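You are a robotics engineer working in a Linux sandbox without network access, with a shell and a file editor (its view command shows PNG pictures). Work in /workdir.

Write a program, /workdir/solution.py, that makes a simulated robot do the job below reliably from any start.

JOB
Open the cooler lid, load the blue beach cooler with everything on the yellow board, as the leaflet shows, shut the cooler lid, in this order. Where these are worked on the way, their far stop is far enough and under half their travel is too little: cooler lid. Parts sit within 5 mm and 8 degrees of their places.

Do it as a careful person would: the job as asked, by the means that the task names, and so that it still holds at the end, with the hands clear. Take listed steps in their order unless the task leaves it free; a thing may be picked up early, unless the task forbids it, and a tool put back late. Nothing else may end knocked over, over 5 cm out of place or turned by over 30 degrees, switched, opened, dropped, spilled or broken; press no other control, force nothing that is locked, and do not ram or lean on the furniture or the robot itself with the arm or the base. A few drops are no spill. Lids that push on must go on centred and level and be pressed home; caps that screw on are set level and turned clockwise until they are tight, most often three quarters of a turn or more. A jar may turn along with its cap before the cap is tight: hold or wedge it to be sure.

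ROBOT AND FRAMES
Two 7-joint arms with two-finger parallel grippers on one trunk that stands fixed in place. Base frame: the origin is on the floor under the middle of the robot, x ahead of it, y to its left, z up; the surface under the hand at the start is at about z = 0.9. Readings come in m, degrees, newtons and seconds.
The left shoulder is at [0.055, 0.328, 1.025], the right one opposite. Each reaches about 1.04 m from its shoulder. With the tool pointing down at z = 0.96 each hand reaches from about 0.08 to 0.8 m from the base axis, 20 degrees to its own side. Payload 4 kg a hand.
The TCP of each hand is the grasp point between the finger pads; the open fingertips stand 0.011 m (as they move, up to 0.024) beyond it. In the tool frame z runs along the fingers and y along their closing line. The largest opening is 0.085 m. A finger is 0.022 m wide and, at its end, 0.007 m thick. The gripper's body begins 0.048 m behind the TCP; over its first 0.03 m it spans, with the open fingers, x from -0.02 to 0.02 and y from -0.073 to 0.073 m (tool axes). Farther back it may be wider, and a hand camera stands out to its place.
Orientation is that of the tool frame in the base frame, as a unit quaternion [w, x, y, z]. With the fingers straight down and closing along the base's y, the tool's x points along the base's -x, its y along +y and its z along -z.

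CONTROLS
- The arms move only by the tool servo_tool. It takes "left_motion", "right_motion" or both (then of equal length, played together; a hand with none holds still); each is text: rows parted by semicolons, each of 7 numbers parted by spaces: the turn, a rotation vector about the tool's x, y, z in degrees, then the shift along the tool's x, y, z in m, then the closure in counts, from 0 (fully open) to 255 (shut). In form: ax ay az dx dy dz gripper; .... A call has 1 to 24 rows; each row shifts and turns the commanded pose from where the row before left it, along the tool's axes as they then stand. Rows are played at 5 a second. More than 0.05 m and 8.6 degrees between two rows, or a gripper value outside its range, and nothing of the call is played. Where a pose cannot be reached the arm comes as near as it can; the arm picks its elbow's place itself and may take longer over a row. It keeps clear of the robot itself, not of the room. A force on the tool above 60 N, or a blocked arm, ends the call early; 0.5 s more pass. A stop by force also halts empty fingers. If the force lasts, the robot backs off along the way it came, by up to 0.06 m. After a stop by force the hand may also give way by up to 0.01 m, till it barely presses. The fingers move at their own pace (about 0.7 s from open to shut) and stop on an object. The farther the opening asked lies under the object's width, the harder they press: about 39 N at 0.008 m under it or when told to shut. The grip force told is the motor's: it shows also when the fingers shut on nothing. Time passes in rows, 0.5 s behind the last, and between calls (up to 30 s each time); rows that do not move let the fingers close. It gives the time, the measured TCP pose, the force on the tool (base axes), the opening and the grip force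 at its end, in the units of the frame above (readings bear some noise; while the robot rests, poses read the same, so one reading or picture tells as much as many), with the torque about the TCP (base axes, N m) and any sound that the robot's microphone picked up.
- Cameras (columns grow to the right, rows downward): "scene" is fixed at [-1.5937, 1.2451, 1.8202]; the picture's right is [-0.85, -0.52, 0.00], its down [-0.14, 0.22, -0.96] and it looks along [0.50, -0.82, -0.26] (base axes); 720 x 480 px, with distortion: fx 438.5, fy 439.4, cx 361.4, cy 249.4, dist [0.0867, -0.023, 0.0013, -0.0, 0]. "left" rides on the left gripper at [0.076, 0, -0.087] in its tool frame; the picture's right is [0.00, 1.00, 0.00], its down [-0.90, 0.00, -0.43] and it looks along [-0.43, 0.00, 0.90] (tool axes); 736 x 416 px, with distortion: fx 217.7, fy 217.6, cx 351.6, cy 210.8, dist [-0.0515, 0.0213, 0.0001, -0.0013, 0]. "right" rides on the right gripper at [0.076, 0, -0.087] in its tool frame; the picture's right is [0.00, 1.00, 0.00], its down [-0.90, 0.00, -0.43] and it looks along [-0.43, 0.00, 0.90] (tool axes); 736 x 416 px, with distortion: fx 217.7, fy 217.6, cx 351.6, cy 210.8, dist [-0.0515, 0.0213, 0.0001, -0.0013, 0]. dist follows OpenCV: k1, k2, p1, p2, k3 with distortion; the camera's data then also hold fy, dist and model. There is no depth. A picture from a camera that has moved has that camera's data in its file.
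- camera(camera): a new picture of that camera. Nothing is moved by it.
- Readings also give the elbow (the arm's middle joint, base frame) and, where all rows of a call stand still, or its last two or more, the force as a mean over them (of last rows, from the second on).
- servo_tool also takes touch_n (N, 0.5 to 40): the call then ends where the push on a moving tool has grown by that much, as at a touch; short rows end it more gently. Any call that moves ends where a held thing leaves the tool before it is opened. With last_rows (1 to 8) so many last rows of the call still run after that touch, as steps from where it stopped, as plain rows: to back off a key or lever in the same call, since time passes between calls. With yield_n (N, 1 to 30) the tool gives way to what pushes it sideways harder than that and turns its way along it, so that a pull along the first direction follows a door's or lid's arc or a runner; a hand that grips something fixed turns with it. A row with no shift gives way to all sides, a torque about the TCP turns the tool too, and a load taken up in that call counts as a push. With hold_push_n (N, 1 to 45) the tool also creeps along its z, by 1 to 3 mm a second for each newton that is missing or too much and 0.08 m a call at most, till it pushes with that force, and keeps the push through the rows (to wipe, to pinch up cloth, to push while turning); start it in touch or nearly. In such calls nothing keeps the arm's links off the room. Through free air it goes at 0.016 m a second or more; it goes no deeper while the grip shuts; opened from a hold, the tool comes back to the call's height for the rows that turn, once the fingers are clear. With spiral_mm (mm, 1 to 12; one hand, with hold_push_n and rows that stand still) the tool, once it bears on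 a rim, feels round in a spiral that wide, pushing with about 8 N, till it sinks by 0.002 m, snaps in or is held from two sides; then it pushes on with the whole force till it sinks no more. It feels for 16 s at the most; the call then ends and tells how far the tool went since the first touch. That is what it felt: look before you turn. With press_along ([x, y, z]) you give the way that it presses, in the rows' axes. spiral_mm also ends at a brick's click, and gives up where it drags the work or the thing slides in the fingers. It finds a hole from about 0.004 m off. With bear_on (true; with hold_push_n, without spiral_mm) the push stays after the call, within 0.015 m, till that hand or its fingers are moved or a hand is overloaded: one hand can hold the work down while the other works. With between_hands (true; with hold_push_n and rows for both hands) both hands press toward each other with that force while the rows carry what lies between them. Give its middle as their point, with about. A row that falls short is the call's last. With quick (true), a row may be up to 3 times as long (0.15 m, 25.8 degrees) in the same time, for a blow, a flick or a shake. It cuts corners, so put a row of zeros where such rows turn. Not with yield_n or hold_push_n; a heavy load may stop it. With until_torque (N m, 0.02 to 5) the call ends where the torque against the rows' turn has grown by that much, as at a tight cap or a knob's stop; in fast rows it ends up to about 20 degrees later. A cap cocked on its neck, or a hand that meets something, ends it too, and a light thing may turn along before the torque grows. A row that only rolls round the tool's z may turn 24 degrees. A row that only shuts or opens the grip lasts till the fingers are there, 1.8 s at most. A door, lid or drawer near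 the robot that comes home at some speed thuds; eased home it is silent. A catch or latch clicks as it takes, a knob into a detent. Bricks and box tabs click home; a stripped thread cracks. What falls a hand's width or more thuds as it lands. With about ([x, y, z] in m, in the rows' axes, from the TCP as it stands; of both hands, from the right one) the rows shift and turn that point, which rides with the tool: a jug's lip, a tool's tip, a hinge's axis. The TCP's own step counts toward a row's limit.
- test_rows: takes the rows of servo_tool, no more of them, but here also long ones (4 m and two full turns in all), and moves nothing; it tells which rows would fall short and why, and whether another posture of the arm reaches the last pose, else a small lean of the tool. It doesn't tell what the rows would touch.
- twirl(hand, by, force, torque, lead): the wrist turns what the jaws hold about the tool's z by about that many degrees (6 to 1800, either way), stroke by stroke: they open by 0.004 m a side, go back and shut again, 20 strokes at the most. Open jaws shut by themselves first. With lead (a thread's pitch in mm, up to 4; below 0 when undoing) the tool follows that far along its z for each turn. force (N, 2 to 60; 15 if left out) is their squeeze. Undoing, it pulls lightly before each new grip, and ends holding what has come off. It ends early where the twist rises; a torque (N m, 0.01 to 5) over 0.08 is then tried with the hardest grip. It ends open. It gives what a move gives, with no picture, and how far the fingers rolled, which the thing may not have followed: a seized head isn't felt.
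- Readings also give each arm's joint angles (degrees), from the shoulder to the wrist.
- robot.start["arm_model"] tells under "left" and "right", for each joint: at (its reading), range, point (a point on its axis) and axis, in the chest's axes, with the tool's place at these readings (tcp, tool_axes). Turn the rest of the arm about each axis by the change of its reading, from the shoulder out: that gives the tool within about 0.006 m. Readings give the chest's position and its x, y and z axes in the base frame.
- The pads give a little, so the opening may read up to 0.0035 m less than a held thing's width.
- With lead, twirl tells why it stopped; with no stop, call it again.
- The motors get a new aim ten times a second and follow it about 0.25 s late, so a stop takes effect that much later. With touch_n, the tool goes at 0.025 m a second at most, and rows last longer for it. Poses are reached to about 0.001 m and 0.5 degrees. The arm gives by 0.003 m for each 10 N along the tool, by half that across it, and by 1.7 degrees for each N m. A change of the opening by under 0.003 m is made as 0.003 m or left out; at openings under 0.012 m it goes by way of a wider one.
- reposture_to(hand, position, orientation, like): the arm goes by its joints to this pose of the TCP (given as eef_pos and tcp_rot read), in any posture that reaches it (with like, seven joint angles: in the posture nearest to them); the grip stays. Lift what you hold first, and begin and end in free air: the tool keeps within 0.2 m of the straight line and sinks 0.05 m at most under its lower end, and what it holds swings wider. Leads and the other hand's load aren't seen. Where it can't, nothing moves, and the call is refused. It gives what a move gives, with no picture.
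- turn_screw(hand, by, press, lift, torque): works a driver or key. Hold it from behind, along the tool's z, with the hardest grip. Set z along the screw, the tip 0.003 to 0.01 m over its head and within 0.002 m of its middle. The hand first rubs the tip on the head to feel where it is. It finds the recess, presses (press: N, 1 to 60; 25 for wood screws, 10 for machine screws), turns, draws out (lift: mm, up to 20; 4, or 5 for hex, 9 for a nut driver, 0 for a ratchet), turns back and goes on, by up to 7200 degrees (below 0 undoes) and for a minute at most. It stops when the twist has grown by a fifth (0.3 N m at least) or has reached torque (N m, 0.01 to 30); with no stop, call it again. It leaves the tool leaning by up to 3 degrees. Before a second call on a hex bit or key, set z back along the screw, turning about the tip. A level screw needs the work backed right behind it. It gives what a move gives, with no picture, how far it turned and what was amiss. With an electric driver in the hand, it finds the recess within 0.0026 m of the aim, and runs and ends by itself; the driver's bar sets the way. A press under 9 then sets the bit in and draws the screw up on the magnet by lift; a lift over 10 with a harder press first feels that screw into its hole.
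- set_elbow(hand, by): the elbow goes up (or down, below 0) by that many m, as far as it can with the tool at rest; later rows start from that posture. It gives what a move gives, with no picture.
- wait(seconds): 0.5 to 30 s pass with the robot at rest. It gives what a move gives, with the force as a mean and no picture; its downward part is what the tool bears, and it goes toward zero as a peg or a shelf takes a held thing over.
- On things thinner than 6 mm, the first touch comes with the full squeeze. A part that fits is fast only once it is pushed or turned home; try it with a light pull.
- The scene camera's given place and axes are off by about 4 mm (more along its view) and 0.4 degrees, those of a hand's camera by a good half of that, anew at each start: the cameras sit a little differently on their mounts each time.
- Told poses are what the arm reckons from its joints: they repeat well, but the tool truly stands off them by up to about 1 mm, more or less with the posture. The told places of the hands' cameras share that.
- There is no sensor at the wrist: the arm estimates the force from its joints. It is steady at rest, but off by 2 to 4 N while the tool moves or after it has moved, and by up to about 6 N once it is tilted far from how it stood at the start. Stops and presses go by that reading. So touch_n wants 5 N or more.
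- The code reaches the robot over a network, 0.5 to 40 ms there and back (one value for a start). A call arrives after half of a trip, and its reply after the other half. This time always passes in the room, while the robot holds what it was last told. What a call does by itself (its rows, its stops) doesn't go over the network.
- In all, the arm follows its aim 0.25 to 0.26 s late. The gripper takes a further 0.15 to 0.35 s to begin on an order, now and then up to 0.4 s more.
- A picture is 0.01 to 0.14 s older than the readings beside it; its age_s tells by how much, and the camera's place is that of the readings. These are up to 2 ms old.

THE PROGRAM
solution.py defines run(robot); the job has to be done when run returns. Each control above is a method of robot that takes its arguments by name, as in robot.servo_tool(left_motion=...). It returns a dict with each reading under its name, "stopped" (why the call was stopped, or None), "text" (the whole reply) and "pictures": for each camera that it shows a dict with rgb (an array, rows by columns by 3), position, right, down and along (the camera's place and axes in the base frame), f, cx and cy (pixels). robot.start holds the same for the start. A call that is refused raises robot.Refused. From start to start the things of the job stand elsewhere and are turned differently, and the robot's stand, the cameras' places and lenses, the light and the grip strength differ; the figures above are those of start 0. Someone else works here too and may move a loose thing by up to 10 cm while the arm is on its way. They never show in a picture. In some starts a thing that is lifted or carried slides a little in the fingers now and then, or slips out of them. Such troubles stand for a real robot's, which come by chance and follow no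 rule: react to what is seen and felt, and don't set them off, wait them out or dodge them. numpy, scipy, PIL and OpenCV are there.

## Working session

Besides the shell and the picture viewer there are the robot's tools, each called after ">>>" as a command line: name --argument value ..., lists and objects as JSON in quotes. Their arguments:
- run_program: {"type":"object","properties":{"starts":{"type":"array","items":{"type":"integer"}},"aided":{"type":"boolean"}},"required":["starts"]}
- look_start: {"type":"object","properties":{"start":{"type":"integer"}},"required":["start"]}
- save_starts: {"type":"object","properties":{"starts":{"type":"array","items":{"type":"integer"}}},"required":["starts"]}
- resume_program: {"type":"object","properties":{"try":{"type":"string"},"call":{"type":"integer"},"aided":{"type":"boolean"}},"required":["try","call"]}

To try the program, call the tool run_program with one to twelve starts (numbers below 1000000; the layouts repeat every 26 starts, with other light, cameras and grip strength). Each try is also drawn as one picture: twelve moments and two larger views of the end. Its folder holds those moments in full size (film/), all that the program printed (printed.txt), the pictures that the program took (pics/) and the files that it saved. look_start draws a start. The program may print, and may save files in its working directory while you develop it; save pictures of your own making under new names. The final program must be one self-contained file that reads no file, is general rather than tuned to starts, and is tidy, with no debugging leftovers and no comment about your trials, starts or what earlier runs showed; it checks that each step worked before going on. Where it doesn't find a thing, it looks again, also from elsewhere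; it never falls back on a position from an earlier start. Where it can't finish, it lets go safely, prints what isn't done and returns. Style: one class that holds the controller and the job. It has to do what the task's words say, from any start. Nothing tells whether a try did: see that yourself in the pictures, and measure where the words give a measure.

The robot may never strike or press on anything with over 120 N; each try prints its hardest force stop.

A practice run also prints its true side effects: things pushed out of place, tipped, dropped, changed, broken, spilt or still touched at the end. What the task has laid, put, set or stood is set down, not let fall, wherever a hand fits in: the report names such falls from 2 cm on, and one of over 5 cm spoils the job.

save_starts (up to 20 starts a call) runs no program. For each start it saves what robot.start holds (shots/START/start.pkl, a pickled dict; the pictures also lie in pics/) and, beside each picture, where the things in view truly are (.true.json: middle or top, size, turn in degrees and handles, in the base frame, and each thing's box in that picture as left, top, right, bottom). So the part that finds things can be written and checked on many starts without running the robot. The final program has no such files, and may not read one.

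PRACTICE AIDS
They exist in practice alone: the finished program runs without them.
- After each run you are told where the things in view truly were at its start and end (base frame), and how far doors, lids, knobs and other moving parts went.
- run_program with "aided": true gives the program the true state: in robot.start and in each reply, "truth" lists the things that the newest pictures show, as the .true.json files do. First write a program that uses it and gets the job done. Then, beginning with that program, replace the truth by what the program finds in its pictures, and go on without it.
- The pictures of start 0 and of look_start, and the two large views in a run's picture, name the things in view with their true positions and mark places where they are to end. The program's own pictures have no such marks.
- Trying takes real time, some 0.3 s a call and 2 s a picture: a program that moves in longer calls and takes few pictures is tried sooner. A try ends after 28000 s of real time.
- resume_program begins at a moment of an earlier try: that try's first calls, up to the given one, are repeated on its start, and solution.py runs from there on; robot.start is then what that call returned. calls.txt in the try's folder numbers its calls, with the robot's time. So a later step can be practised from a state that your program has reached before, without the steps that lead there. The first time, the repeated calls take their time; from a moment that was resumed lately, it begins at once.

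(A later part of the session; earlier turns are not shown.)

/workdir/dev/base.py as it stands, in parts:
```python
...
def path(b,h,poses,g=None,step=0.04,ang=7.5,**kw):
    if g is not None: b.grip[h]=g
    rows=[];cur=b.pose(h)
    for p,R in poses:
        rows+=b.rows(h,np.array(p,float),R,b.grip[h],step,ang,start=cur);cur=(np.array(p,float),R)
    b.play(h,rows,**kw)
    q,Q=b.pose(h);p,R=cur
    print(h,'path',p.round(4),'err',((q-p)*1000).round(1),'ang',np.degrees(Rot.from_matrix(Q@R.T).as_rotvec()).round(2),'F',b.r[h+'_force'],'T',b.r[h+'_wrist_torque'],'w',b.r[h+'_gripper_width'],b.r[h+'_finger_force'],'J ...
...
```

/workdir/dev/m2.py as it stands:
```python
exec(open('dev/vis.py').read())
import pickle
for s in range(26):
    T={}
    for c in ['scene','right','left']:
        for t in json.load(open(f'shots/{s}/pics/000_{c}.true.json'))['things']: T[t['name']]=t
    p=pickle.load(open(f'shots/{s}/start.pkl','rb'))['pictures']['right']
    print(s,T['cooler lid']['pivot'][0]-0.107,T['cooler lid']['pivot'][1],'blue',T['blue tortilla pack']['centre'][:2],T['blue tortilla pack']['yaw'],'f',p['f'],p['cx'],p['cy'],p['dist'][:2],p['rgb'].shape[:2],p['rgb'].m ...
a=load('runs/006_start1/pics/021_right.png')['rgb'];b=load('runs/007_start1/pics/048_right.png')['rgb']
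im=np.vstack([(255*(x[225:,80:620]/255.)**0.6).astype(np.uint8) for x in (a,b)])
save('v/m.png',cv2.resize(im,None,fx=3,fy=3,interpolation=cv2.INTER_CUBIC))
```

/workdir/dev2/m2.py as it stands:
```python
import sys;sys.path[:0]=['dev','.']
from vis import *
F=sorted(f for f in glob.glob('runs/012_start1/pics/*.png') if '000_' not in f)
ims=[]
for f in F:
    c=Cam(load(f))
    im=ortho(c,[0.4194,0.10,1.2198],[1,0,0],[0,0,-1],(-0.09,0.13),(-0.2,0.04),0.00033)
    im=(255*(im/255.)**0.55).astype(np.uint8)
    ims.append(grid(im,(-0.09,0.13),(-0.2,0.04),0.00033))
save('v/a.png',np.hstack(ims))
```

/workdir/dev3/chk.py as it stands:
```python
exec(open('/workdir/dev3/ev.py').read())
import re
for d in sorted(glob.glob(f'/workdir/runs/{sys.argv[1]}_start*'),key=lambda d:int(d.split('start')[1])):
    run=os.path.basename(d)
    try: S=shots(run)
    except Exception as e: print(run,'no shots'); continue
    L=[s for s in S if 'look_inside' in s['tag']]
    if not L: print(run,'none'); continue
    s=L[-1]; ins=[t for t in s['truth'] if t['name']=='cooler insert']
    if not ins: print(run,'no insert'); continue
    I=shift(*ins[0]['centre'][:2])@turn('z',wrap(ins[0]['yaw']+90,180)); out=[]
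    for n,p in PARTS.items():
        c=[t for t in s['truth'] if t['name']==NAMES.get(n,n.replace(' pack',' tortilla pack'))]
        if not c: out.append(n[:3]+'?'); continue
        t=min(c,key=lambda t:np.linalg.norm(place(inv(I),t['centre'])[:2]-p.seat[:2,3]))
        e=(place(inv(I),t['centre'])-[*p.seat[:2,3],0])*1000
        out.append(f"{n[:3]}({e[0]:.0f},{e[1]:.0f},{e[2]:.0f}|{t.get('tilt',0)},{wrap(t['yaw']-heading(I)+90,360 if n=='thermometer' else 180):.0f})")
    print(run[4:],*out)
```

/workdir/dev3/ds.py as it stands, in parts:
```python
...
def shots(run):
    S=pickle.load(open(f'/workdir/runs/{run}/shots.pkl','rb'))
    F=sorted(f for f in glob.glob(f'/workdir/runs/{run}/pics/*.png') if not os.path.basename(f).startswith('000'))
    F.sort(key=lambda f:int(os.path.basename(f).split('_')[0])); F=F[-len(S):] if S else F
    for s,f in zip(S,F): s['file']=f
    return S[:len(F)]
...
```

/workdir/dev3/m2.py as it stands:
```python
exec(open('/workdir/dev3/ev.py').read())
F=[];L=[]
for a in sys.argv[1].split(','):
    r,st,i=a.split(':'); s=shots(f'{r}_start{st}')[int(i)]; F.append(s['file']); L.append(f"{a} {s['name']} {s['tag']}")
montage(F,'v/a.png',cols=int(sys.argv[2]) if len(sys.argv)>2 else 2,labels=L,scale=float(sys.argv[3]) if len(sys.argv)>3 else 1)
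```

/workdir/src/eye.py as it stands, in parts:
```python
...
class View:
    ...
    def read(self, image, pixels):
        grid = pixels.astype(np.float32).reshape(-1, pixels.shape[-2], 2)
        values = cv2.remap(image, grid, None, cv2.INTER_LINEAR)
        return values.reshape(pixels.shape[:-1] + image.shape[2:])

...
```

>>> run_program --starts '[78,84,90,94,95,97,98,99,100,101,103,107]' --aided true

```text
start 78: the program ran to its end; ended at 547 s after 313 calls; force stops 0; side effects: none; picture: runs/046_start78/film.png
truly, at the start (base frame, m): cooler lid middle [0.603, -0.255, 1.078], turned to -0.0 degrees (shut 0.0, open 108.0); cooler insert middle [0.35, -0.246, 0.973], turned 170.0 degrees; warming stone middle [0.34, -0.01, 0.965], turned -90.0 degrees; warming stone middle [0.34, -0.37, 0.965], turned -90.0 degrees; yellow tortilla pack middle [0.34, -0.445, 0.965], turned -90.0 degrees; blue tortilla pack middle [0.34, 0.145, 0.965], turned -90.0 degrees; red tortilla pack middle [0.34, -0.525, 0.965], turned -90.0 degrees; green tortilla pack middle [0.34, 0.065, 0.965], turned -90.0 degrees; dial thermometer middle [0.258, -0.612, 0.928], turned -63.0 degrees; table marker middle [0.438, 0.163, 0.922], turned 99.0 degrees; cooler handle middle [0.507, -0.255, 1.0], turned to 112.0 degrees (shut 112.0, open 0.0); dial middle [0.54, 0.29, 0.948], turned to 0.0 degrees (shut 0.0, open 355.0); yellow parts board middle [0.34, -0.19, 0.922], turned -90.0 degrees; kitchen timer middle [0.54, 0.29, 0.917], turned -100.0 degrees; beach cooler middle [0.605, -0.255, 0.982], turned -90.0 degrees; middle drawer middle [0.369, -0.368, 0.754], slid to 0.0 (shut 0.0, open 0.38)
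truly, at the end (base frame, m): cooler lid middle [0.598, -0.255, 1.078], turned to -0.0 degrees (shut 0.0, open 108.0); table marker middle [0.553, -0.255, 1.009], turned 90.0 degrees; cooler handle middle [0.502, -0.256, 1.0], turned to 112.0 degrees (shut 112.0, open 0.0)
truly, parts that move: cooler lid turns from 0 (shut) to 108 (open) degrees: -0 at the start, -0 to 108 on the way, -0 at the end; cooler handle turns from 112 (shut) to 0 (open) degrees: 112 at the start, 112 to 112 on the way, 112 at the end; dial turns from 0 (shut) to 355 (open) degrees: 0 at the start, 0 to 0 on the way, 0 at the end; middle drawer slides from 0 (shut) to 380 (open) mm: 0 at the start, 0 to 0 on the way, 0 at the end; press lever turns from 0 (shut) to 183 (open) degrees: 183 at the start, 183 to 183 on the way, 183 at the end; right drawer slides from 0 (shut) to 380 (open) mm: 0 at the start, 0 to 0 on the way, 0 at the end; left drawer slides from 0 (shut) to 380 (open) mm: 0 at the start, 0 to 0 on the way, 0 at the end; kitchen scale tare button slides from 0 (shut) to 2 (open) mm: -0 at the start, -0 to -0 on the way, -0 at the end
The cooler is loaded and shut.
547

start 84: the program ran to its end; ended at 553 s after 314 calls; force stops 0; side effects: none; picture: runs/046_start84/film.png
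truly, at the start (base frame, m): cooler lid middle [0.603, -0.205, 1.078], turned to -0.0 degrees (shut 0.0, open 108.0); cooler insert middle [0.324, -0.159, 0.973], turned 92.0 degrees; warming stone middle [0.34, 0.04, 0.965], turned -90.0 degrees; warming stone middle [0.34, -0.32, 0.965], turned -90.0 degrees; yellow tortilla pack middle [0.34, -0.395, 0.965], turned -90.0 degrees; blue tortilla pack middle [0.34, 0.195, 0.965], turned -90.0 degrees; red tortilla pack middle [0.34, -0.475, 0.965], turned -90.0 degrees; green tortilla pack middle [0.34, 0.115, 0.965], turned -90.0 degrees; dial thermometer middle [0.247, -0.479, 0.928], turned -22.0 degrees; table marker middle [0.4, 0.283, 0.918], turned 87.0 degrees; cooler handle middle [0.507, -0.205, 1.0], turned to 112.0 degrees (shut 112.0, open 0.0); dial middle [0.54, 0.34, 0.948], turned to 0.0 degrees (shut 0.0, open 355.0); kitchen timer middle [0.54, 0.34, 0.917], turned -100.0 degrees; yellow parts board middle [0.34, -0.14, 0.922], turned -90.0 degrees; beach cooler middle [0.605, -0.205, 0.982], turned -90.0 degrees; press lever middle [0.659, -0.459, 0.939], turned to 183.0 degrees (shut 0.0, open 183.0)
truly, at the end (base frame, m): cooler lid middle [0.603, -0.207, 1.078], turned to -0.0 degrees (shut 0.0, open 108.0); table marker middle [0.556, -0.209, 1.009], turned 90.0 degrees; cooler leaflet middle [0.336, -0.83, 1.033], turned -91.0 degrees
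truly, parts that move: cooler lid turns from 0 (shut) to 108 (open) degrees: -0 at the start, -0 to 108 on the way, -0 at the end; cooler handle turns from 112 (shut) to 0 (open) degrees: 112 at the start, 112 to 112 on the way, 112 at the end; dial turns from 0 (shut) to 355 (open) degrees: 0 at the start, 0 to 0 on the way, 0 at the end; press lever turns from 0 (shut) to 183 (open) degrees: 183 at the start, 183 to 183 on the way, 183 at the end; middle drawer slides from 0 (shut) to 380 (open) mm: 0 at the start, 0 to 0 on the way, 0 at the end; right drawer slides from 0 (shut) to 380 (open) mm: 0 at the start, 0 to 0 on the way, 0 at the end; left drawer slides from 0 (shut) to 380 (open) mm: 0 at the start, 0 to 0 on the way, 0 at the end; kitchen scale tare button slides from 0 (shut) to 2 (open) mm: -0 at the start, -0 to -0 on the way, -0 at the end
The cooler is loaded and shut.
552

start 90: the program ran to its end; ended at 559 s after 317 calls; force stops 0; side effects: none; picture: runs/046_start90/film.png
truly, at the start (base frame, m): cooler lid middle [0.653, -0.155, 1.078], turned to -0.0 degrees (shut 0.0, open 108.0); cooler insert middle [0.38, -0.1, 0.973], turned -83.0 degrees; warming stone middle [0.388, 0.105, 0.965], turned -89.0 degrees; warming stone middle [0.391, -0.255, 0.965], turned -89.0 degrees; yellow tortilla pack middle [0.392, -0.33, 0.965], turned -89.0 degrees; blue tortilla pack middle [0.386, 0.26, 0.965], turned -89.0 degrees; red tortilla pack middle [0.392, -0.41, 0.965], turned -89.0 degrees; green tortilla pack middle [0.387, 0.18, 0.965], turned -89.0 degrees; dial thermometer middle [0.48, -0.403, 0.928], turned -5.0 degrees; table marker middle [0.47, 0.192, 0.918], turned 6.0 degrees; dial middle [0.59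, 0.39, 0.948], turned to 0.0 degrees (shut 0.0, open 355.0); cooler handle middle [0.557, -0.155, 1.0], turned to 112.0 degrees (shut 112.0, open 0.0); kitchen timer middle [0.59, 0.39, 0.917], turned -100.0 degrees; yellow parts board middle [0.389, -0.075, 0.922], turned -89.0 degrees; beach cooler middle [0.655, -0.155, 0.982], turned -90.0 degrees; tortilla middle [0.615, 0.15, 0.906], its own corners [[0.668, 0.105, 0.906], [0.66, 0.203, 0.906], [0.561, 0.195, 0.906], [0.57, 0.096, 0.906]], 100% lying open
truly, at the end (base frame, m): cooler lid middle [0.652, -0.161, 1.078], turned to -0.0 degrees (shut 0.0, open 108.0); cooler insert middle [0.653, -0.164, 0.979], turned -89.0 degrees; warming stone middle [0.655, -0.274, 0.991], turned -89.0 degrees; yellow tortilla pack middle [0.652, -0.085, 0.991], turned -89.0 degrees; blue tortilla pack middle [0.652, -0.128, 0.991], turned -89.0 degrees; red tortilla pack middle [0.653, -0.198, 0.991], turned -89.0 degrees; green tortilla pack middle [0.655, -0.243, 0.991], turned -89.0 degrees; dial thermometer middle [0.7, -0.163, 1.002], turned -85.0 degrees; table marker middle [0.605, -0.165, 1.009], turned 88.0 degrees; cooler leaflet middle [0.375, -0.79, 1.033], turned -90.0 degrees
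truly, parts that move: cooler lid turns from 0 (shut) to 108 (open) degrees: -0 at the start, -0 to 108 on the way, -0 at the end; dial turns from 0 (shut) to 355 (open) degrees: 0 at the start, 0 to 0 on the way, 0 at the end; cooler handle turns from 112 (shut) to 0 (open) degrees: 112 at the start, 112 to 112 on the way, 112 at the end; middle drawer slides from 0 (shut) to 380 (open) mm: 0 at the start, 0 to 0 on the way, 0 at the end; press lever turns from 0 (shut) to 183 (open) degrees: 183 at the start, 183 to 183 on the way, 183 at the end; left drawer slides from 0 (shut) to 380 (open) mm: 0 at the start, 0 to 0 on the way, 0 at the end
233 OFF standing green pack [ 4. -3.  0.] 1
marker: the fingers did not close on the part
   at 431 shot 51 load_pin>lay_out>take
The cooler is loaded and shut.
559

start 94: the program ran to its end; ended at 538 s after 307 calls; force stops 0; side effects: none; picture: runs/046_start94/film.png
truly, at the start (base frame, m): cooler lid middle [0.603, -0.205, 1.078], turned to -0.0 degrees (shut 0.0, open 108.0); cooler insert middle [0.307, -0.138, 0.973], turned 106.0 degrees; warming stone middle [0.328, 0.027, 0.965], turned -90.0 degrees; warming stone middle [0.33, -0.333, 0.965], turned -90.0 degrees; yellow tortilla pack middle [0.33, -0.408, 0.965], turned -90.0 degrees; blue tortilla pack middle [0.327, 0.182, 0.965], turned -90.0 degrees; red tortilla pack middle [0.331, -0.488, 0.965], turned -90.0 degrees; green tortilla pack middle [0.328, 0.102, 0.965], turned -90.0 degrees; dial thermometer middle [0.425, -0.4, 0.928], turned -30.0 degrees; table marker middle [0.242, 0.108, 0.918], turned 153.0 degrees; cooler handle middle [0.507, -0.205, 1.0], turned to 112.0 degrees (shut 112.0, open 0.0); dial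 middle [0.54, 0.34, 0.948], turned to 0.0 degrees (shut 0.0, open 355.0); kitchen timer middle [0.54, 0.34, 0.917], turned -100.0 degrees; yellow parts board middle [0.329, -0.153, 0.922], turned -90.0 degrees; beach cooler middle [0.605, -0.205, 0.982], turned -90.0 degrees; press lever middle [0.659, -0.459, 0.939], turned to 183.0 degrees (shut 0.0, open 183.0)
truly, at the end (base frame, m): cooler lid middle [0.603, -0.204, 1.078], turned to -0.0 degrees (shut 0.0, open 108.0); table marker middle [0.556, -0.204, 1.009], turned 90.0 degrees
truly, parts that move: cooler lid turns from 0 (shut) to 108 (open) degrees: -0 at the start, -0 to 108 on the way, -0 at the end; cooler handle turns from 112 (shut) to 0 (open) degrees: 112 at the start, 112 to 112 on the way, 112 at the end; dial turns from 0 (shut) to 355 (open) degrees: 0 at the start, 0 to 0 on the way, 0 at the end; press lever turns from 0 (shut) to 183 (open) degrees: 183 at the start, 183 to 183 on the way, 183 at the end; middle drawer slides from 0 (shut) to 380 (open) mm: 0 at the start, 0 to 0 on the way, 0 at the end; left drawer slides from 0 (shut) to 380 (open) mm: 0 at the start, 0 to 0 on the way, 0 at the end
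green pack: the part slipped out of the fingers
   at 224 shot 29 load_pack>pick>take>move>play>play
The cooler is loaded and shut.
538

start 95: the program ran to its end; ended at 591 s after 317 calls; force stops 0; side effects: none; picture: runs/046_start95/film.png
truly, at the start (base frame, m): cooler lid middle [0.603, -0.105, 1.078], turned to -0.0 degrees (shut 0.0, open 108.0); cooler insert middle [0.328, -0.04, 0.973], turned -89.0 degrees; warming stone middle [0.325, 0.14, 0.965], turned -89.0 degrees; warming stone middle [0.33, -0.22, 0.965], turned -89.0 degrees; yellow tortilla pack middle [0.332, -0.295, 0.965], turned -89.0 degrees; blue tortilla pack middle [0.323, 0.295, 0.965], turned -89.0 degrees; red tortilla pack middle [0.333, -0.375, 0.965], turned -89.0 degrees; green tortilla pack middle [0.324, 0.215, 0.965], turned -89.0 degrees; dial thermometer middle [0.241, -0.195, 0.928], turned 106.0 degrees; table marker middle [0.417, 0.218, 0.918], turned -176.0 degrees; dial middle [0.54, 0.44, 0.948], turned to 0.0 degrees (shut 0.0, open 355.0); kitchen timer middle [0.54, 0.44, 0.917], turned -100.0 degrees; cooler handle middle [0.507, -0.105, 1.0], turned to 112.0 degrees (shut 112.0, open 0.0); tortilla middle [0.565, 0.2, 0.906], its own corners [[0.618, 0.155, 0.906], [0.61, 0.253, 0.906], [0.511, 0.245, 0.906], [0.52, 0.146, 0.906]], 100% lying open; white plate middle [0.565, 0.2, 0.91], turned -90.0 degrees; press lever middle [0.659, -0.359, 0.939], turned to 183.0 degrees (shut 0.0, open 183.0)
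truly, at the end (base frame, m): cooler lid middle [0.609, -0.106, 1.078], turned to -0.0 degrees (shut 0.0, open 108.0); table marker middle [0.563, -0.105, 1.009], turned 90.0 degrees; cooler leaflet middle [0.325, -0.74, 1.033], turned -90.0 degrees; dial middle [0.54, 0.44, 0.948], turned to 0.0 degrees (shut 0.0, open 355.0)
truly, parts that move: cooler lid turns from 0 (shut) to 108 (open) degrees: -0 at the start, -0 to 108 on the way, -0 at the end; dial turns from 0 (shut) to 355 (open) degrees: 0 at the start, 0 to 0 on the way, 0 at the end; cooler handle turns from 112 (shut) to 0 (open) degrees: 112 at the start, 112 to 112 on the way, 112 at the end; press lever turns from 0 (shut) to 183 (open) degrees: 183 at the start, 183 to 183 on the way, 183 at the end; middle drawer slides from 0 (shut) to 380 (open) mm: 0 at the start, 0 to 0 on the way, 0 at the end; left drawer slides from 0 (shut) to 380 (open) mm: 0 at the start, 0 to 0 on the way, 0 at the end
The cooler is loaded and shut.
591

start 97: the program ran to its end; ended at 528 s after 306 calls; force stops 0; side effects: none; picture: runs/046_start97/film.png
truly, at the start (base frame, m): cooler lid middle [0.603, -0.205, 1.078], turned to -0.0 degrees (shut 0.0, open 108.0); cooler insert middle [0.348, -0.164, 0.973], turned 170.0 degrees; warming stone middle [0.351, 0.064, 0.965], turned -89.0 degrees; warming stone middle [0.357, -0.296, 0.965], turned -89.0 degrees; yellow tortilla pack middle [0.359, -0.371, 0.965], turned -89.0 degrees; blue tortilla pack middle [0.349, 0.219, 0.965], turned -89.0 degrees; red tortilla pack middle [0.36, -0.451, 0.965], turned -89.0 degrees; green tortilla pack middle [0.35, 0.139, 0.965], turned -89.0 degrees; dial thermometer middle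 [0.402, -0.546, 0.928], turned 116.0 degrees; table marker middle [0.444, 0.184, 0.918], turned -59.0 degrees; cooler handle middle [0.507, -0.205, 1.0], turned to 112.0 degrees (shut 112.0, open 0.0); dial middle [0.54, 0.34, 0.948], turned to 0.0 degrees (shut 0.0, open 355.0); kitchen timer middle [0.54, 0.34, 0.917], turned -100.0 degrees; beach cooler middle [0.605, -0.205, 0.982], turned -90.0 degrees; yellow parts board middle [0.354, -0.116, 0.922], turned -89.0 degrees; press lever middle [0.659, -0.459, 0.939], turned to 183.0 degrees (shut 0.0, open 183.0)
truly, at the end (base frame, m): cooler lid middle [0.604, -0.206, 1.078], turned to -0.0 degrees (shut 0.0, open 108.0); table marker middle [0.557, -0.205, 1.009], turned 90.0 degrees; cooler leaflet middle [0.317, -0.823, 1.033], turned -89.0 degrees
truly, parts that move: cooler lid turns from 0 (shut) to 108 (open) degrees: -0 at the start, -0 to 108 on the way, -0 at the end; cooler handle turns from 112 (shut) to 0 (open) degrees: 112 at the start, 112 to 112 on the way, 112 at the end; dial turns from 0 (shut) to 355 (open) degrees: 0 at the start, 0 to 0 on the way, 0 at the end; press lever turns from 0 (shut) to 183 (open) degrees: 183 at the start, 183 to 183 on the way, 183 at the end; middle drawer slides from 0 (shut) to 380 (open) mm: 0 at the start, 0 to 0 on the way, 0 at the end; left drawer slides from 0 (shut) to 380 (open) mm: 0 at the start, 0 to 0 on the way, 0 at the end; right drawer slides from 0 (shut) to 380 (open) mm: 0 at the start, 0 to 0 on the way, 0 at the end; kitchen scale tare button slides from 0 (shut) to 2 (open) mm: -0 at the start, -0 to -0 on the way, -0 at the end
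green pack: the green pack is no longer where it was
   at 218 shot 28 load_pack>pick>see_standing>see_standing
The cooler is loaded and shut.
528

start 98: the program ran to its end; ended at 546 s after 298 calls; force stops 0; side effects: none; picture: runs/046_start98/film.png
truly, at the start (base frame, m): cooler lid middle [0.703, -0.255, 1.078], turned to -0.0 degrees (shut 0.0, open 108.0); cooler insert middle [0.428, -0.187, 0.973], turned -90.0 degrees; warming stone middle [0.429, -0.007, 0.965], turned -90.0 degrees; warming stone middle [0.427, -0.367, 0.965], turned -90.0 degrees; yellow tortilla pack middle [0.426, -0.442, 0.965], turned -90.0 degrees; blue tortilla pack middle [0.431, 0.148, 0.965], turned -90.0 degrees; red tortilla pack middle [0.425, -0.522, 0.965], turned -90.0 degrees; green tortilla pack middle [0.43, 0.068, 0.965], turned -90.0 degrees; dial thermometer middle [0.463, -0.622, 0.928], turned 95.0 degrees; table marker middle [0.515, 0.136, 0.918], turned -139.0 degrees; yellow parts board middle [0.428, -0.187, 0.922], turned -90.0 degrees; cooler handle middle [0.607, -0.255, 1.0], turned to 112.0 degrees (shut 112.0, open 0.0); dial middle [0.64, 0.29, 0.948], turned to 0.0 degrees (shut 0.0, open 355.0); kitchen timer middle [0.64, 0.29, 0.917], turned -100.0 degrees; beach cooler middle [0.705, -0.255, 0.982], turned -90.0 degrees; middle drawer middle [0.469, -0.368, 0.754], slid to 0.0 (shut 0.0, open 0.38)
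truly, at the end (base frame, m): cooler lid middle [0.7, -0.257, 1.078], turned to -0.0 degrees (shut 0.0, open 108.0); table marker middle [0.654, -0.256, 1.009], turned 90.0 degrees
truly, parts that move: cooler lid turns from 0 (shut) to 108 (open) degrees: -0 at the start, -0 to 108 on the way, -0 at the end; cooler handle turns from 112 (shut) to 0 (open) degrees: 112 at the start, 112 to 112 on the way, 112 at the end; dial turns from 0 (shut) to 355 (open) degrees: 0 at the start, 0 to 0 on the way, 0 at the end; middle drawer slides from 0 (shut) to 380 (open) mm: 0 at the start, 0 to 0 on the way, 0 at the end; press lever turns from 0 (shut) to 183 (open) degrees: 183 at the start, 183 to 183 on the way, 183 at the end; left drawer slides from 0 (shut) to 380 (open) mm: 0 at the start, 0 to 0 on the way, 0 at the end; kitchen scale tare button slides from 0 (shut) to 2 (open) mm: -0 at the start, -0 to -0 on the way, -0 at the end; right drawer slides from 0 (shut) to 380 (open) mm: 0 at the start, 0 to 0 on the way, 0 at the end
62 OFF locate thermometer [-74. 265.  -0.] 0
thermometer: the fingers did not close on the part
   at 302 shot 38 load_pin>lay_out>take
The cooler is loaded and shut.
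546

start 99: the program ran to its end; ended at 526 s after 299 calls; force stops 0; side effects: none; picture: runs/046_start99/film.png
truly, at the start (base frame, m): cooler lid middle [0.653, -0.205, 1.078], turned to -0.0 degrees (shut 0.0, open 108.0); cooler insert middle [0.412, -0.137, 0.967], turned -179.0 degrees; warming stone middle [0.382, 0.07, 0.965], turned -88.0 degrees; warming stone middle [0.394, -0.29, 0.965], turned -88.0 degrees; yellow tortilla pack middle [0.396, -0.365, 0.965], turned -88.0 degrees; blue tortilla pack middle [0.378, 0.225, 0.965], turned -88.0 degrees; red tortilla pack middle [0.398, -0.445, 0.965], turned -88.0 degrees; green tortilla pack middle [0.38, 0.145, 0.965], turned -88.0 degrees; dial thermometer middle [0.324, -0.521, 0.928], turned 141.0 degrees; table marker middle [0.476, -0.006, 0.918], turned 158.0 degrees; cooler handle middle [0.557, -0.205, 1.0], turned to 112.0 degrees (shut 112.0, open 0.0); dial middle [0.59, 0.34, 0.948], turned to 0.0 degrees (shut 0.0, open 355.0); kitchen timer middle [0.59, 0.34, 0.917], turned -100.0 degrees; yellow parts board middle [0.388, -0.11, 0.922], turned -88.0 degrees; beach cooler middle [0.655, -0.205, 0.982], turned -90.0 degrees; middle drawer middle [0.419, -0.318, 0.754], slid to 0.0 (shut 0.0, open 0.38)
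truly, at the end (base frame, m): cooler lid middle [0.653, -0.202, 1.078], turned to -0.0 degrees (shut 0.0, open 108.0); cooler insert middle [0.654, -0.2, 0.979], turned 90.0 degrees; warming stone middle [0.653, -0.309, 0.991], turned -90.0 degrees; yellow tortilla pack middle [0.653, -0.121, 0.991], turned -90.0 degrees; blue tortilla pack middle [0.652, -0.166, 0.991], turned -90.0 degrees; red tortilla pack middle [0.653, -0.236, 0.991], turned -90.0 degrees; green tortilla pack middle [0.653, -0.279, 0.991], turned -90.0 degrees; table marker middle [0.606, -0.2, 1.009], turned 89.0 degrees
truly, parts that move: cooler lid turns from 0 (shut) to 108 (open) degrees: -0 at the start, -0 to 108 on the way, -0 at the end; cooler handle turns from 112 (shut) to 0 (open) degrees: 112 at the start, 112 to 112 on the way, 112 at the end; dial turns from 0 (shut) to 355 (open) degrees: 0 at the start, 0 to 0 on the way, 0 at the end; middle drawer slides from 0 (shut) to 380 (open) mm: 0 at the start, 0 to 0 on the way, 0 at the end; press lever turns from 0 (shut) to 183 (open) degrees: 183 at the start, 183 to 183 on the way, 183 at the end; left drawer slides from 0 (shut) to 380 (open) mm: 0 at the start, 0 to 0 on the way, 0 at the end; right drawer slides from 0 (shut) to 380 (open) mm: 0 at the start, 0 to 0 on the way, 0 at the end
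The cooler is loaded and shut.
526

start 100: the program ran to its end; ended at 699 s after 385 calls; force stops 0; side effects: none; picture: runs/046_start100/film.png
truly, at the start (base frame, m): cooler lid middle [0.603, -0.105, 1.078], turned to -0.0 degrees (shut 0.0, open 108.0); cooler insert middle [0.311, -0.017, 0.973], turned 93.0 degrees; warming stone middle [0.326, 0.139, 0.965], turned -90.0 degrees; warming stone middle [0.325, -0.221, 0.965], turned -90.0 degrees; yellow tortilla pack middle [0.325, -0.296, 0.965], turned -90.0 degrees; blue tortilla pack middle [0.326, 0.294, 0.965], turned -90.0 degrees; red tortilla pack middle [0.325, -0.376, 0.965], turned -90.0 degrees; green tortilla pack middle [0.326, 0.214, 0.965], turned -90.0 degrees; dial thermometer middle [0.238, -0.429, 0.928], turned -126.0 degrees; table marker middle [0.383, 0.389, 0.918], turned -153.0 degrees; dial middle [0.54, 0.44, 0.948], turned to 0.0 degrees (shut 0.0, open 355.0); kitchen timer middle [0.54, 0.44, 0.917], turned -100.0 degrees; cooler handle middle [0.507, -0.105, 1.0], turned to 112.0 degrees (shut 112.0, open 0.0); tortilla middle [0.565, 0.2, 0.906], its own corners [[0.618, 0.155, 0.906], [0.61, 0.253, 0.906], [0.511, 0.245, 0.906], [0.52, 0.146, 0.906]], 100% lying open; white plate middle [0.565, 0.2, 0.91], turned -90.0 degrees; press lever middle [0.659, -0.359, 0.939], turned to 183.0 degrees (shut 0.0, open 183.0)
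truly, at the end (base frame, m): cooler lid middle [0.602, -0.102, 1.078], turned to -0.0 degrees (shut 0.0, open 108.0); table marker middle [0.556, -0.099, 1.009], turned 88.0 degrees; cooler leaflet middle [0.332, -0.729, 1.033], turned -90.0 degrees; dial middle [0.54, 0.44, 0.948], turned to 0.0 degrees (shut 0.0, open 355.0)
truly, parts that move: cooler lid turns from 0 (shut) to 108 (open) degrees: -0 at the start, -0 to 108 on the way, -0 at the end; dial turns from 0 (shut) to 355 (open) degrees: 0 at the start, 0 to 0 on the way, 0 at the end; cooler handle turns from 112 (shut) to 0 (open) degrees: 112 at the start, 112 to 112 on the way, 112 at the end; press lever turns from 0 (shut) to 183 (open) degrees: 183 at the start, 183 to 183 on the way, 183 at the end; middle drawer slides from 0 (shut) to 380 (open) mm: 0 at the start, 0 to 0 on the way, 0 at the end; right drawer slides from 0 (shut) to 380 (open) mm: 0 at the start, 0 to 0 on the way, 0 at the end; left drawer slides from 0 (shut) to 380 (open) mm: 0 at the start, 0 to 0 on the way, 0 at the end; kitchen scale tare button slides from 0 (shut) to 2 (open) mm: -0 at the start, -0 to -0 on the way, -0 at the end
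green pack: the green pack does not sit in the fingers as it was taken
   at 341 shot 34 load_pack>aim>aim
red pack: the part slipped out of the fingers
   at 404 shot 42 load_pack>pick>take>move>play>play
The cooler is loaded and shut.
699

start 101: the program ran to its end; ended at 577 s after 313 calls; force stops 0; side effects: none; picture: runs/046_start101/film.png
truly, at the start (base frame, m): cooler lid middle [0.653, -0.105, 1.078], turned to -0.0 degrees (shut 0.0, open 108.0); cooler insert middle [0.382, -0.029, 0.973], turned -91.0 degrees; warming stone middle [0.384, 0.151, 0.965], turned -91.0 degrees; warming stone middle [0.38, -0.209, 0.965], turned -91.0 degrees; yellow tortilla pack middle [0.379, -0.284, 0.965], turned -91.0 degrees; blue tortilla pack middle [0.385, 0.306, 0.965], turned -91.0 degrees; red tortilla pack middle [0.379, -0.364, 0.965], turned -91.0 degrees; green tortilla pack middle [0.384, 0.226, 0.965], turned -91.0 degrees; dial thermometer middle [0.329, -0.435, 0.928], turned 70.0 degrees; table marker middle [0.291, 0.171, 0.918], turned 135.0 degrees; dial middle [0.59, 0.44, 0.948], turned to 0.0 degrees (shut 0.0, open 355.0); kitchen timer middle [0.59, 0.44, 0.917], turned -100.0 degrees; cooler handle middle [0.557, -0.105, 1.0], turned to 112.0 degrees (shut 112.0, open 0.0); tortilla middle [0.615, 0.2, 0.906], its own corners [[0.668, 0.155, 0.906], [0.66, 0.253, 0.906], [0.561, 0.245, 0.906], [0.57, 0.146, 0.906]], 100% lying open; white plate middle [0.615, 0.2, 0.91], turned -90.0 degrees; yellow parts board middle [0.382, -0.029, 0.922], turned -91.0 degrees
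truly, at the end (base frame, m): cooler lid middle [0.653, -0.103, 1.078], turned to -0.0 degrees (shut 0.0, open 108.0); table marker middle [0.608, -0.101, 1.009], turned 86.0 degrees; cooler leaflet middle [0.37, -0.726, 1.033], turned -89.0 degrees
truly, parts that move: cooler lid turns from 0 (shut) to 108 (open) degrees: -0 at the start, -0 to 108 on the way, -0 at the end; dial turns from 0 (shut) to 355 (open) degrees: 0 at the start, 0 to 0 on the way, 0 at the end; cooler handle turns from 112 (shut) to 0 (open) degrees: 112 at the start, 112 to 112 on the way, 112 at the end; press lever turns from 0 (shut) to 183 (open) degrees: 183 at the start, 183 to 183 on the way, 183 at the end; middle drawer slides from 0 (shut) to 380 (open) mm: 0 at the start, 0 to 0 on the way, 0 at the end; left drawer slides from 0 (shut) to 380 (open) mm: 0 at the start, 0 to 0 on the way, 0 at the end; right drawer slides from 0 (shut) to 380 (open) mm: 0 at the start, 0 to 0 on the way, 0 at the end
79 OFF locate thermometer [-63.  35.  -0.] 0
secure the thermometer: the thermometer is no longer where it was
   at 83 shot 8 lay_out>see_pin>see_pin
The cooler is loaded and shut.
577

start 103: the program ran to its end; ended at 618 s after 352 calls; force stops 0; side effects: none; picture: runs/046_start103/film.png
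truly, at the start (base frame, m): cooler lid middle [0.603, -0.055, 1.078], turned to -0.0 degrees (shut 0.0, open 108.0); cooler insert middle [0.337, 0.02, 0.973], turned -89.0 degrees; warming stone middle [0.335, 0.2, 0.965], turned -89.0 degrees; warming stone middle [0.34, -0.16, 0.965], turned -89.0 degrees; yellow tortilla pack middle [0.341, -0.235, 0.965], turned -89.0 degrees; blue tortilla pack middle [0.333, 0.355, 0.965], turned -89.0 degrees; red tortilla pack middle [0.342, -0.315, 0.965], turned -89.0 degrees; green tortilla pack middle [0.334, 0.275, 0.965], turned -89.0 degrees; dial thermometer middle [0.414, -0.378, 0.928], turned 146.0 degrees; table marker middle [0.235, 0.233, 0.923], turned 141.0 degrees; dial middle [0.54, 0.49, 0.948], turned to 0.0 degrees (shut 0.0, open 355.0); tortilla middle [0.565, 0.25, 0.906], its own corners [[0.618, 0.205, 0.906], [0.61, 0.303, 0.906], [0.511, 0.295, 0.906], [0.52, 0.196, 0.906]], 100% lying open; white plate middle [0.565, 0.25, 0.91], turned -90.0 degrees; kitchen timer middle [0.54, 0.49, 0.917], turned -100.0 degrees; cooler handle middle [0.507, -0.055, 1.0], turned to 112.0 degrees (shut 112.0, open 0.0); press lever middle [0.659, -0.309, 0.939], turned to 183.0 degrees (shut 0.0, open 183.0)
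truly, at the end (base frame, m): cooler lid middle [0.602, -0.055, 1.078], turned to -0.0 degrees (shut 0.0, open 108.0); table marker middle [0.557, -0.053, 1.009], turned -90.0 degrees; cooler leaflet middle [0.325, -0.69, 1.033], turned -90.0 degrees; dial middle [0.54, 0.49, 0.948], turned to 0.0 degrees (shut 0.0, open 355.0)
truly, parts that move: cooler lid turns from 0 (shut) to 108 (open) degrees: -0 at the start, -0 to 108 on the way, -0 at the end; dial turns from 0 (shut) to 355 (open) degrees: 0 at the start, 0 to 0 on the way, 0 at the end; cooler handle turns from 112 (shut) to 0 (open) degrees: 112 at the start, 112 to 112 on the way, 112 at the end; press lever turns from 0 (shut) to 183 (open) degrees: 183 at the start, 183 to 183 on the way, 183 at the end; middle drawer slides from 0 (shut) to 380 (open) mm: 0 at the start, 0 to 0 on the way, 0 at the end; left drawer slides from 0 (shut) to 380 (open) mm: 0 at the start, 0 to 0 on the way, 0 at the end; right drawer slides from 0 (shut) to 380 (open) mm: 0 at the start, 0 to 0 on the way, 0 at the end
yellow pack: the part slipped out of the fingers
   at 198 shot 21 load_pack>pick>take>move>play>play
blue pack: the part slipped out of the fingers
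   at 249 shot 29 load_pack>move>play>play
509 OFF pin marker [ 1. -1. -5.] -18
The cooler is loaded and shut.
618

start 107: the program ran to its end; ended at 562 s after 318 calls; force stops 0; side effects: none; picture: runs/046_start107/film.png
truly, at the start (base frame, m): cooler lid middle [0.703, -0.255, 1.078], turned to -0.0 degrees (shut 0.0, open 108.0); cooler insert middle [0.437, -0.173, 0.973], turned -90.0 degrees; warming stone middle [0.436, 0.007, 0.965], turned -90.0 degrees; warming stone middle [0.439, -0.353, 0.965], turned -90.0 degrees; yellow tortilla pack middle [0.439, -0.428, 0.965], turned -90.0 degrees; blue tortilla pack middle [0.435, 0.162, 0.965], turned -90.0 degrees; red tortilla pack middle [0.44, -0.508, 0.965], turned -90.0 degrees; green tortilla pack middle [0.436, 0.082, 0.965], turned -90.0 degrees; dial thermometer middle [0.345, -0.439, 0.928], turned -152.0 degrees; table marker middle [0.371, 0.205, 0.918], turned -46.0 degrees; cooler handle middle [0.607, -0.255, 1.0], turned to 112.0 degrees (shut 112.0, open 0.0); yellow parts board middle [0.437, -0.173, 0.922], turned -90.0 degrees; dial middle [0.64, 0.29, 0.948], turned to 0.0 degrees (shut 0.0, open 355.0); kitchen timer middle [0.64, 0.29, 0.917], turned -100.0 degrees; beach cooler middle [0.705, -0.255, 0.982], turned -90.0 degrees; middle drawer middle [0.469, -0.368, 0.754], slid to 0.0 (shut 0.0, open 0.38)
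truly, at the end (base frame, m): cooler lid middle [0.703, -0.253, 1.078], turned to -0.0 degrees (shut 0.0, open 108.0); table marker middle [0.655, -0.25, 1.009], turned 88.0 degrees
truly, parts that move: cooler lid turns from 0 (shut) to 108 (open) degrees: -0 at the start, -0 to 108 on the way, -0 at the end; cooler handle turns from 112 (shut) to 0 (open) degrees: 112 at the start, 112 to 112 on the way, 112 at the end; dial turns from 0 (shut) to 355 (open) degrees: 0 at the start, 0 to 0 on the way, 0 at the end; middle drawer slides from 0 (shut) to 380 (open) mm: 0 at the start, 0 to 0 on the way, 0 at the end; press lever turns from 0 (shut) to 183 (open) degrees: 183 at the start, 183 to 183 on the way, 183 at the end; left drawer slides from 0 (shut) to 380 (open) mm: 0 at the start, 0 to 0 on the way, 0 at the end; right drawer slides from 0 (shut) to 380 (open) mm: 0 at the start, 0 to 0 on the way, 0 at the end
69 OFF locate thermometer [ -4. -41.   9.] 20
The cooler is loaded and shut.
562
```

```bash
cd /workdir; mkdir -p src_old/v7; cp src/*.py src_old/v7/; python3 dev3/chk.py 046; cat > dev3/q7.py <<'E'
# what else moved
exec(open('/workdir/dev3/ev.py').read())
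for d in sorted(sum((glob.glob(f'/workdir/runs/{r}_*') for r in sys.argv[1].split(',')),[])):
    S=shots(os.path.basename(d)); first={}; out={}
    for i,s in enumerate(S):
        for t in s['truth']:
            n=t['name']
            if any(k in n for k in('pack','stone','insert','thermo','marker','lid','handle')): continue
            c=np.array(t['centre']); f=first.setdefault(n,c)
            if np.linalg.norm(c-f)>0.004 and np.linalg.norm(c-f)>out.get(n,(0,))[0]/1000+0.002: out[n]=(round(np.linalg.norm(c-f)*1000),i,s['name'])
    print(os.path.basename(d),out)
E
python3 dev3/q7.py 046,043; for s in 90 98; do grep -B9 "TROUBLE" runs/046_start$s/log.txt | cut -c1-190; done; python3 dev3/m2.py 046:90:51,046:98:38,046:97:27,046:97:28 2 1
```

```text
start78 ins(0,0,979|0,0) lef(0,1,991|0,1) rig(2,1,991|0,0) yel(0,1,991|0,0) blu(0,-1,991|0,0) gre(1,-1,991|0,0) red(1,2,991|0,0) the(-1,1,1002|0,-1) mar(-1,0,1009|1,0)
start84 ins(0,0,979|0,0) lef(1,0,991|0,0) rig(0,-1,991|0,0) yel(1,0,991|0,0) blu(1,-1,991|0,0) gre(-3,-0,991|0,0) red(0,0,991|0,0) the(1,-1,1002|2,-1) mar(0,1,1009|2,0)
start90 ins(0,0,979|0,0) lef(-1,-0,991|0,0) rig(1,-2,991|0,1) yel(0,1,991|0,0) blu(0,1,991|0,1) gre(2,-0,991|0,1) red(0,1,991|0,1) the(-0,0,1002|2,4) mar(-0,1,1009|2,-2)
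start94 ins(0,0,979|0,0) lef(0,-1,991|0,0) rig(1,0,991|0,0) yel(0,0,991|0,0) blu(-1,-2,991|0,0) gre(0,1,991|0,0) red(-1,1,991|0,0) the(0,1,1002|2,-1) mar(0,0,1009|1,0)
start95 ins(0,0,979|0,0) lef(0,-1,991|0,0) rig(1,1,991|0,0) yel(-1,1,991|0,0) blu(-1,-1,991|0,0) gre(2,1,991|0,0) red(2,0,991|0,0) the(0,0,1002|0,-1) mar(0,-1,1009|2,0)
start97 ins(0,0,979|0,0) lef(0,2,991|0,0) rig(1,0,991|0,1) yel(-1,0,991|0,0) blu(-3,0,991|0,0) gre(-1,1,991|0,0) red(0,1,991|0,0) the(1,1,1002|2,1) mar(0,0,1009|1,1)
start98 ins(0,0,979|0,0) lef(1,-0,991|0,0) rig(1,1,991|0,0) yel(1,1,991|0,0) blu(1,-2,991|0,0) gre(2,-1,991|0,0) red(-1,2,991|0,0) the(0,0,1002|2,-1) mar(-1,0,1009|0,0)
start99 ins(0,0,979|0,0) lef(-1,1,991|0,0) rig(-1,1,991|0,0) yel(-2,1,991|0,0) blu(-2,-0,991|0,0) gre(-2,0,991|0,0) red(-2,1,991|0,0) the(-1,0,1002|0,2) mar(-1,0,1009|2,0)
start100 ins(0,0,979|0,0) lef(1,1,991|0,0) rig(1,1,991|0,0) yel(0,1,991|0,0) blu(-1,-2,991|0,0) gre(0,-0,991|0,0) red(0,1,991|0,0) the(0,0,1002|2,0) mar(0,0,1009|2,-1)
start101 ins(0,0,979|0,0) lef(0,1,991|0,0) rig(1,0,991|0,0) yel(-0,1,991|0,0) blu(-1,-2,991|0,0) gre(0,-1,991|0,0) red(-0,1,991|0,0) the(-0,1,1002|2,-1) mar(-0,1,1009|2,-3)
start103 ins(0,0,979|0,0) lef(1,-1,991|0,0) rig(1,0,991|0,0) yel(2,-1,991|0,0) blu(-1,-1,991|0,-1) gre(1,-1,991|0,0) red(1,1,991|0,0) the(0,0,1002|0,0) mar(-1,0,1009|2,0)
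start107 ins(0,0,979|0,0) lef(2,1,991|0,-1) rig(0,-0,991|0,0) yel(1,-0,991|0,-1) blu(1,-2,991|0,0) gre(-4,-1,991|0,0) red(1,1,991|0,0) the(0,0,1002|2,0) mar(0,1,1009|2,-2)
043_start81 {'beach cooler': (35, 3, 'open the lid'), 'tortilla': (343, 3, 'open the lid')}
043_start82 {'tortilla': (341, 3, 'open the lid'), 'beach cooler': (4, 62, 'shut the lid')}
043_start83 {'beach cooler': (6, 3, 'open the lid'), 'tortilla': (340, 3, 'open the lid')}
043_start85 {'tortilla': (338, 3, 'open the lid')}
043_start86 {'beach cooler': (5, 3, 'open the lid'), 'tortilla': (334, 3, 'open the lid')}
043_start88 {'beach cooler': (6, 3, 'open the lid'), 'tortilla': (334, 3, 'open the lid')}
043_start89 {'beach cooler': (6, 3, 'open the lid'), 'tortilla': (343, 3, 'open the lid')}
043_start91 {'tortilla': (335, 3, 'open the lid')}
043_start92 {'beach cooler': (8, 3, 'open the lid'), 'tortilla': (340, 3, 'open the lid')}
046_start100 {'tortilla': (335, 3, 'open the lid')}
046_start101 {'tortilla': (337, 3, 'open the lid')}
046_start103 {'tortilla': (338, 3, 'open the lid')}
046_start107 {'tortilla': (337, 3, 'open the lid')}
046_start78 {'tortilla': (338, 3, 'open the lid'), 'beach cooler': (5, 59, 'shut the lid')}
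046_start84 {'tortilla': (339, 3, 'open the lid')}
046_start90 {'tortilla': (341, 3, 'open the lid'), 'beach cooler': (6, 61, 'shut the lid')}
046_start94 {'tortilla': (338, 3, 'open the lid')}
046_start95 {'beach cooler': (6, 58, 'shut the lid'), 'tortilla': (340, 3, 'open the lid')}
046_start97 {'tortilla': (339, 3, 'open the lid')}
046_start98 {'tortilla': (339, 3, 'open the lid'), 'beach cooler': (4, 59, 'shut the lid')}
046_start99 {'tortilla': (336, 3, 'open the lid')}
 415.3   LOOK 50 marker see_pin<see_pin
 415.3      pin marker [0.47, 0.192, 0.918] 6.0 90 err [ 1.1 -0.8 -0.5] 0
 422.5 move lay_out l [0.47  0.203 1.024] e [ 0.7 -0.3  1.1] F [1.3, 1.3, 1.7] w 0.0164 0.1 J [  7  18 -14  89   5  73  63] 
 422.5   LOOK 51 marker see_pin<see_pin
 422.5      pin marker [0.47, 0.192, 0.918] 6.0 90 err [-0.4 -0.4 -0.5] 0
 427.0 move lay_out l [0.468 0.204 0.969] e [ 0.2 -0.1 -0.8] F [2.1, 3.1, 1.7] w 0.0164 0.1 J [  7  21 -14  96   6  63  62] 
 428.8 feel take l [0.468 0.204 0.939] e [-0.  -0.5  0.2] F [0.7, 2.5, 2.7] w 0.0164 0.1 J [  7  23 -14  99   6  58  61] 
 429.9 grip take l [0.468 0.203 0.939] e [0. 0. 0.] F [0.7, 2.4, 2.7] w 0.0 32.3 J [  7  23 -14  99   6  58  61] 
 431.0 grip take l [0.468 0.203 0.939] e [0. 0. 0.] F [0.5, 2.4, 2.7] w 0.016 0.0 J [  7  23 -14  99   6  58  61] 
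 431.0 TROUBLE the fingers did not close on the part ['load_pin', 'lay_out', 'take']
 289.2   LOOK 37 thermometer see_pin<see_pin
 289.2      pin thermometer [0.463, -0.62, 0.928] 95.0 90 err [ 0.9 -1.4 -0.4] 0
 294.6 move lay_out r [ 0.481 -0.579  1.019] e [-0.2 -0.4 -0.3] F [-2.4, 0.4, -2.7] w 0.0157 0.1 J [-6 29 13 81 22 77 15] 
 294.6   LOOK 38 thermometer see_pin<see_pin
 294.6      pin thermometer [0.463, -0.62, 0.928] 95.0 90 err [ 0.5  0.1 -0.4] 0
 297.5 move lay_out r [ 0.469 -0.6    0.97 ] e [-0.1 -0.4  0.2] F [-1.3, -0.8, -2.6] w 0.0157 0.1 J [-8 32 14 86 22 69 13] 
 299.4 feel take r [ 0.463 -0.613  0.944] e [ 0.2  0.4 -0.2] F [-0.5, -0.6, -1.9] w 0.0157 0.0 J [-9 33 14 88 22 65 12] 
 300.9 grip take r [ 0.463 -0.612  0.943] e [0.1 0.1 0.2] F [-0.4, -0.7, -1.9] w 0.0 34.6 J [-9 33 14 88 22 65 12] 
 302.0 grip take r [ 0.463 -0.612  0.944] e [0. 0. 0.] F [-0.4, -0.6, -1.8] w 0.016 0.1 J [-9 33 14 88 22 65 12] 
 302.0 TROUBLE the fingers did not close on the part ['load_pin', 'lay_out', 'take']
```

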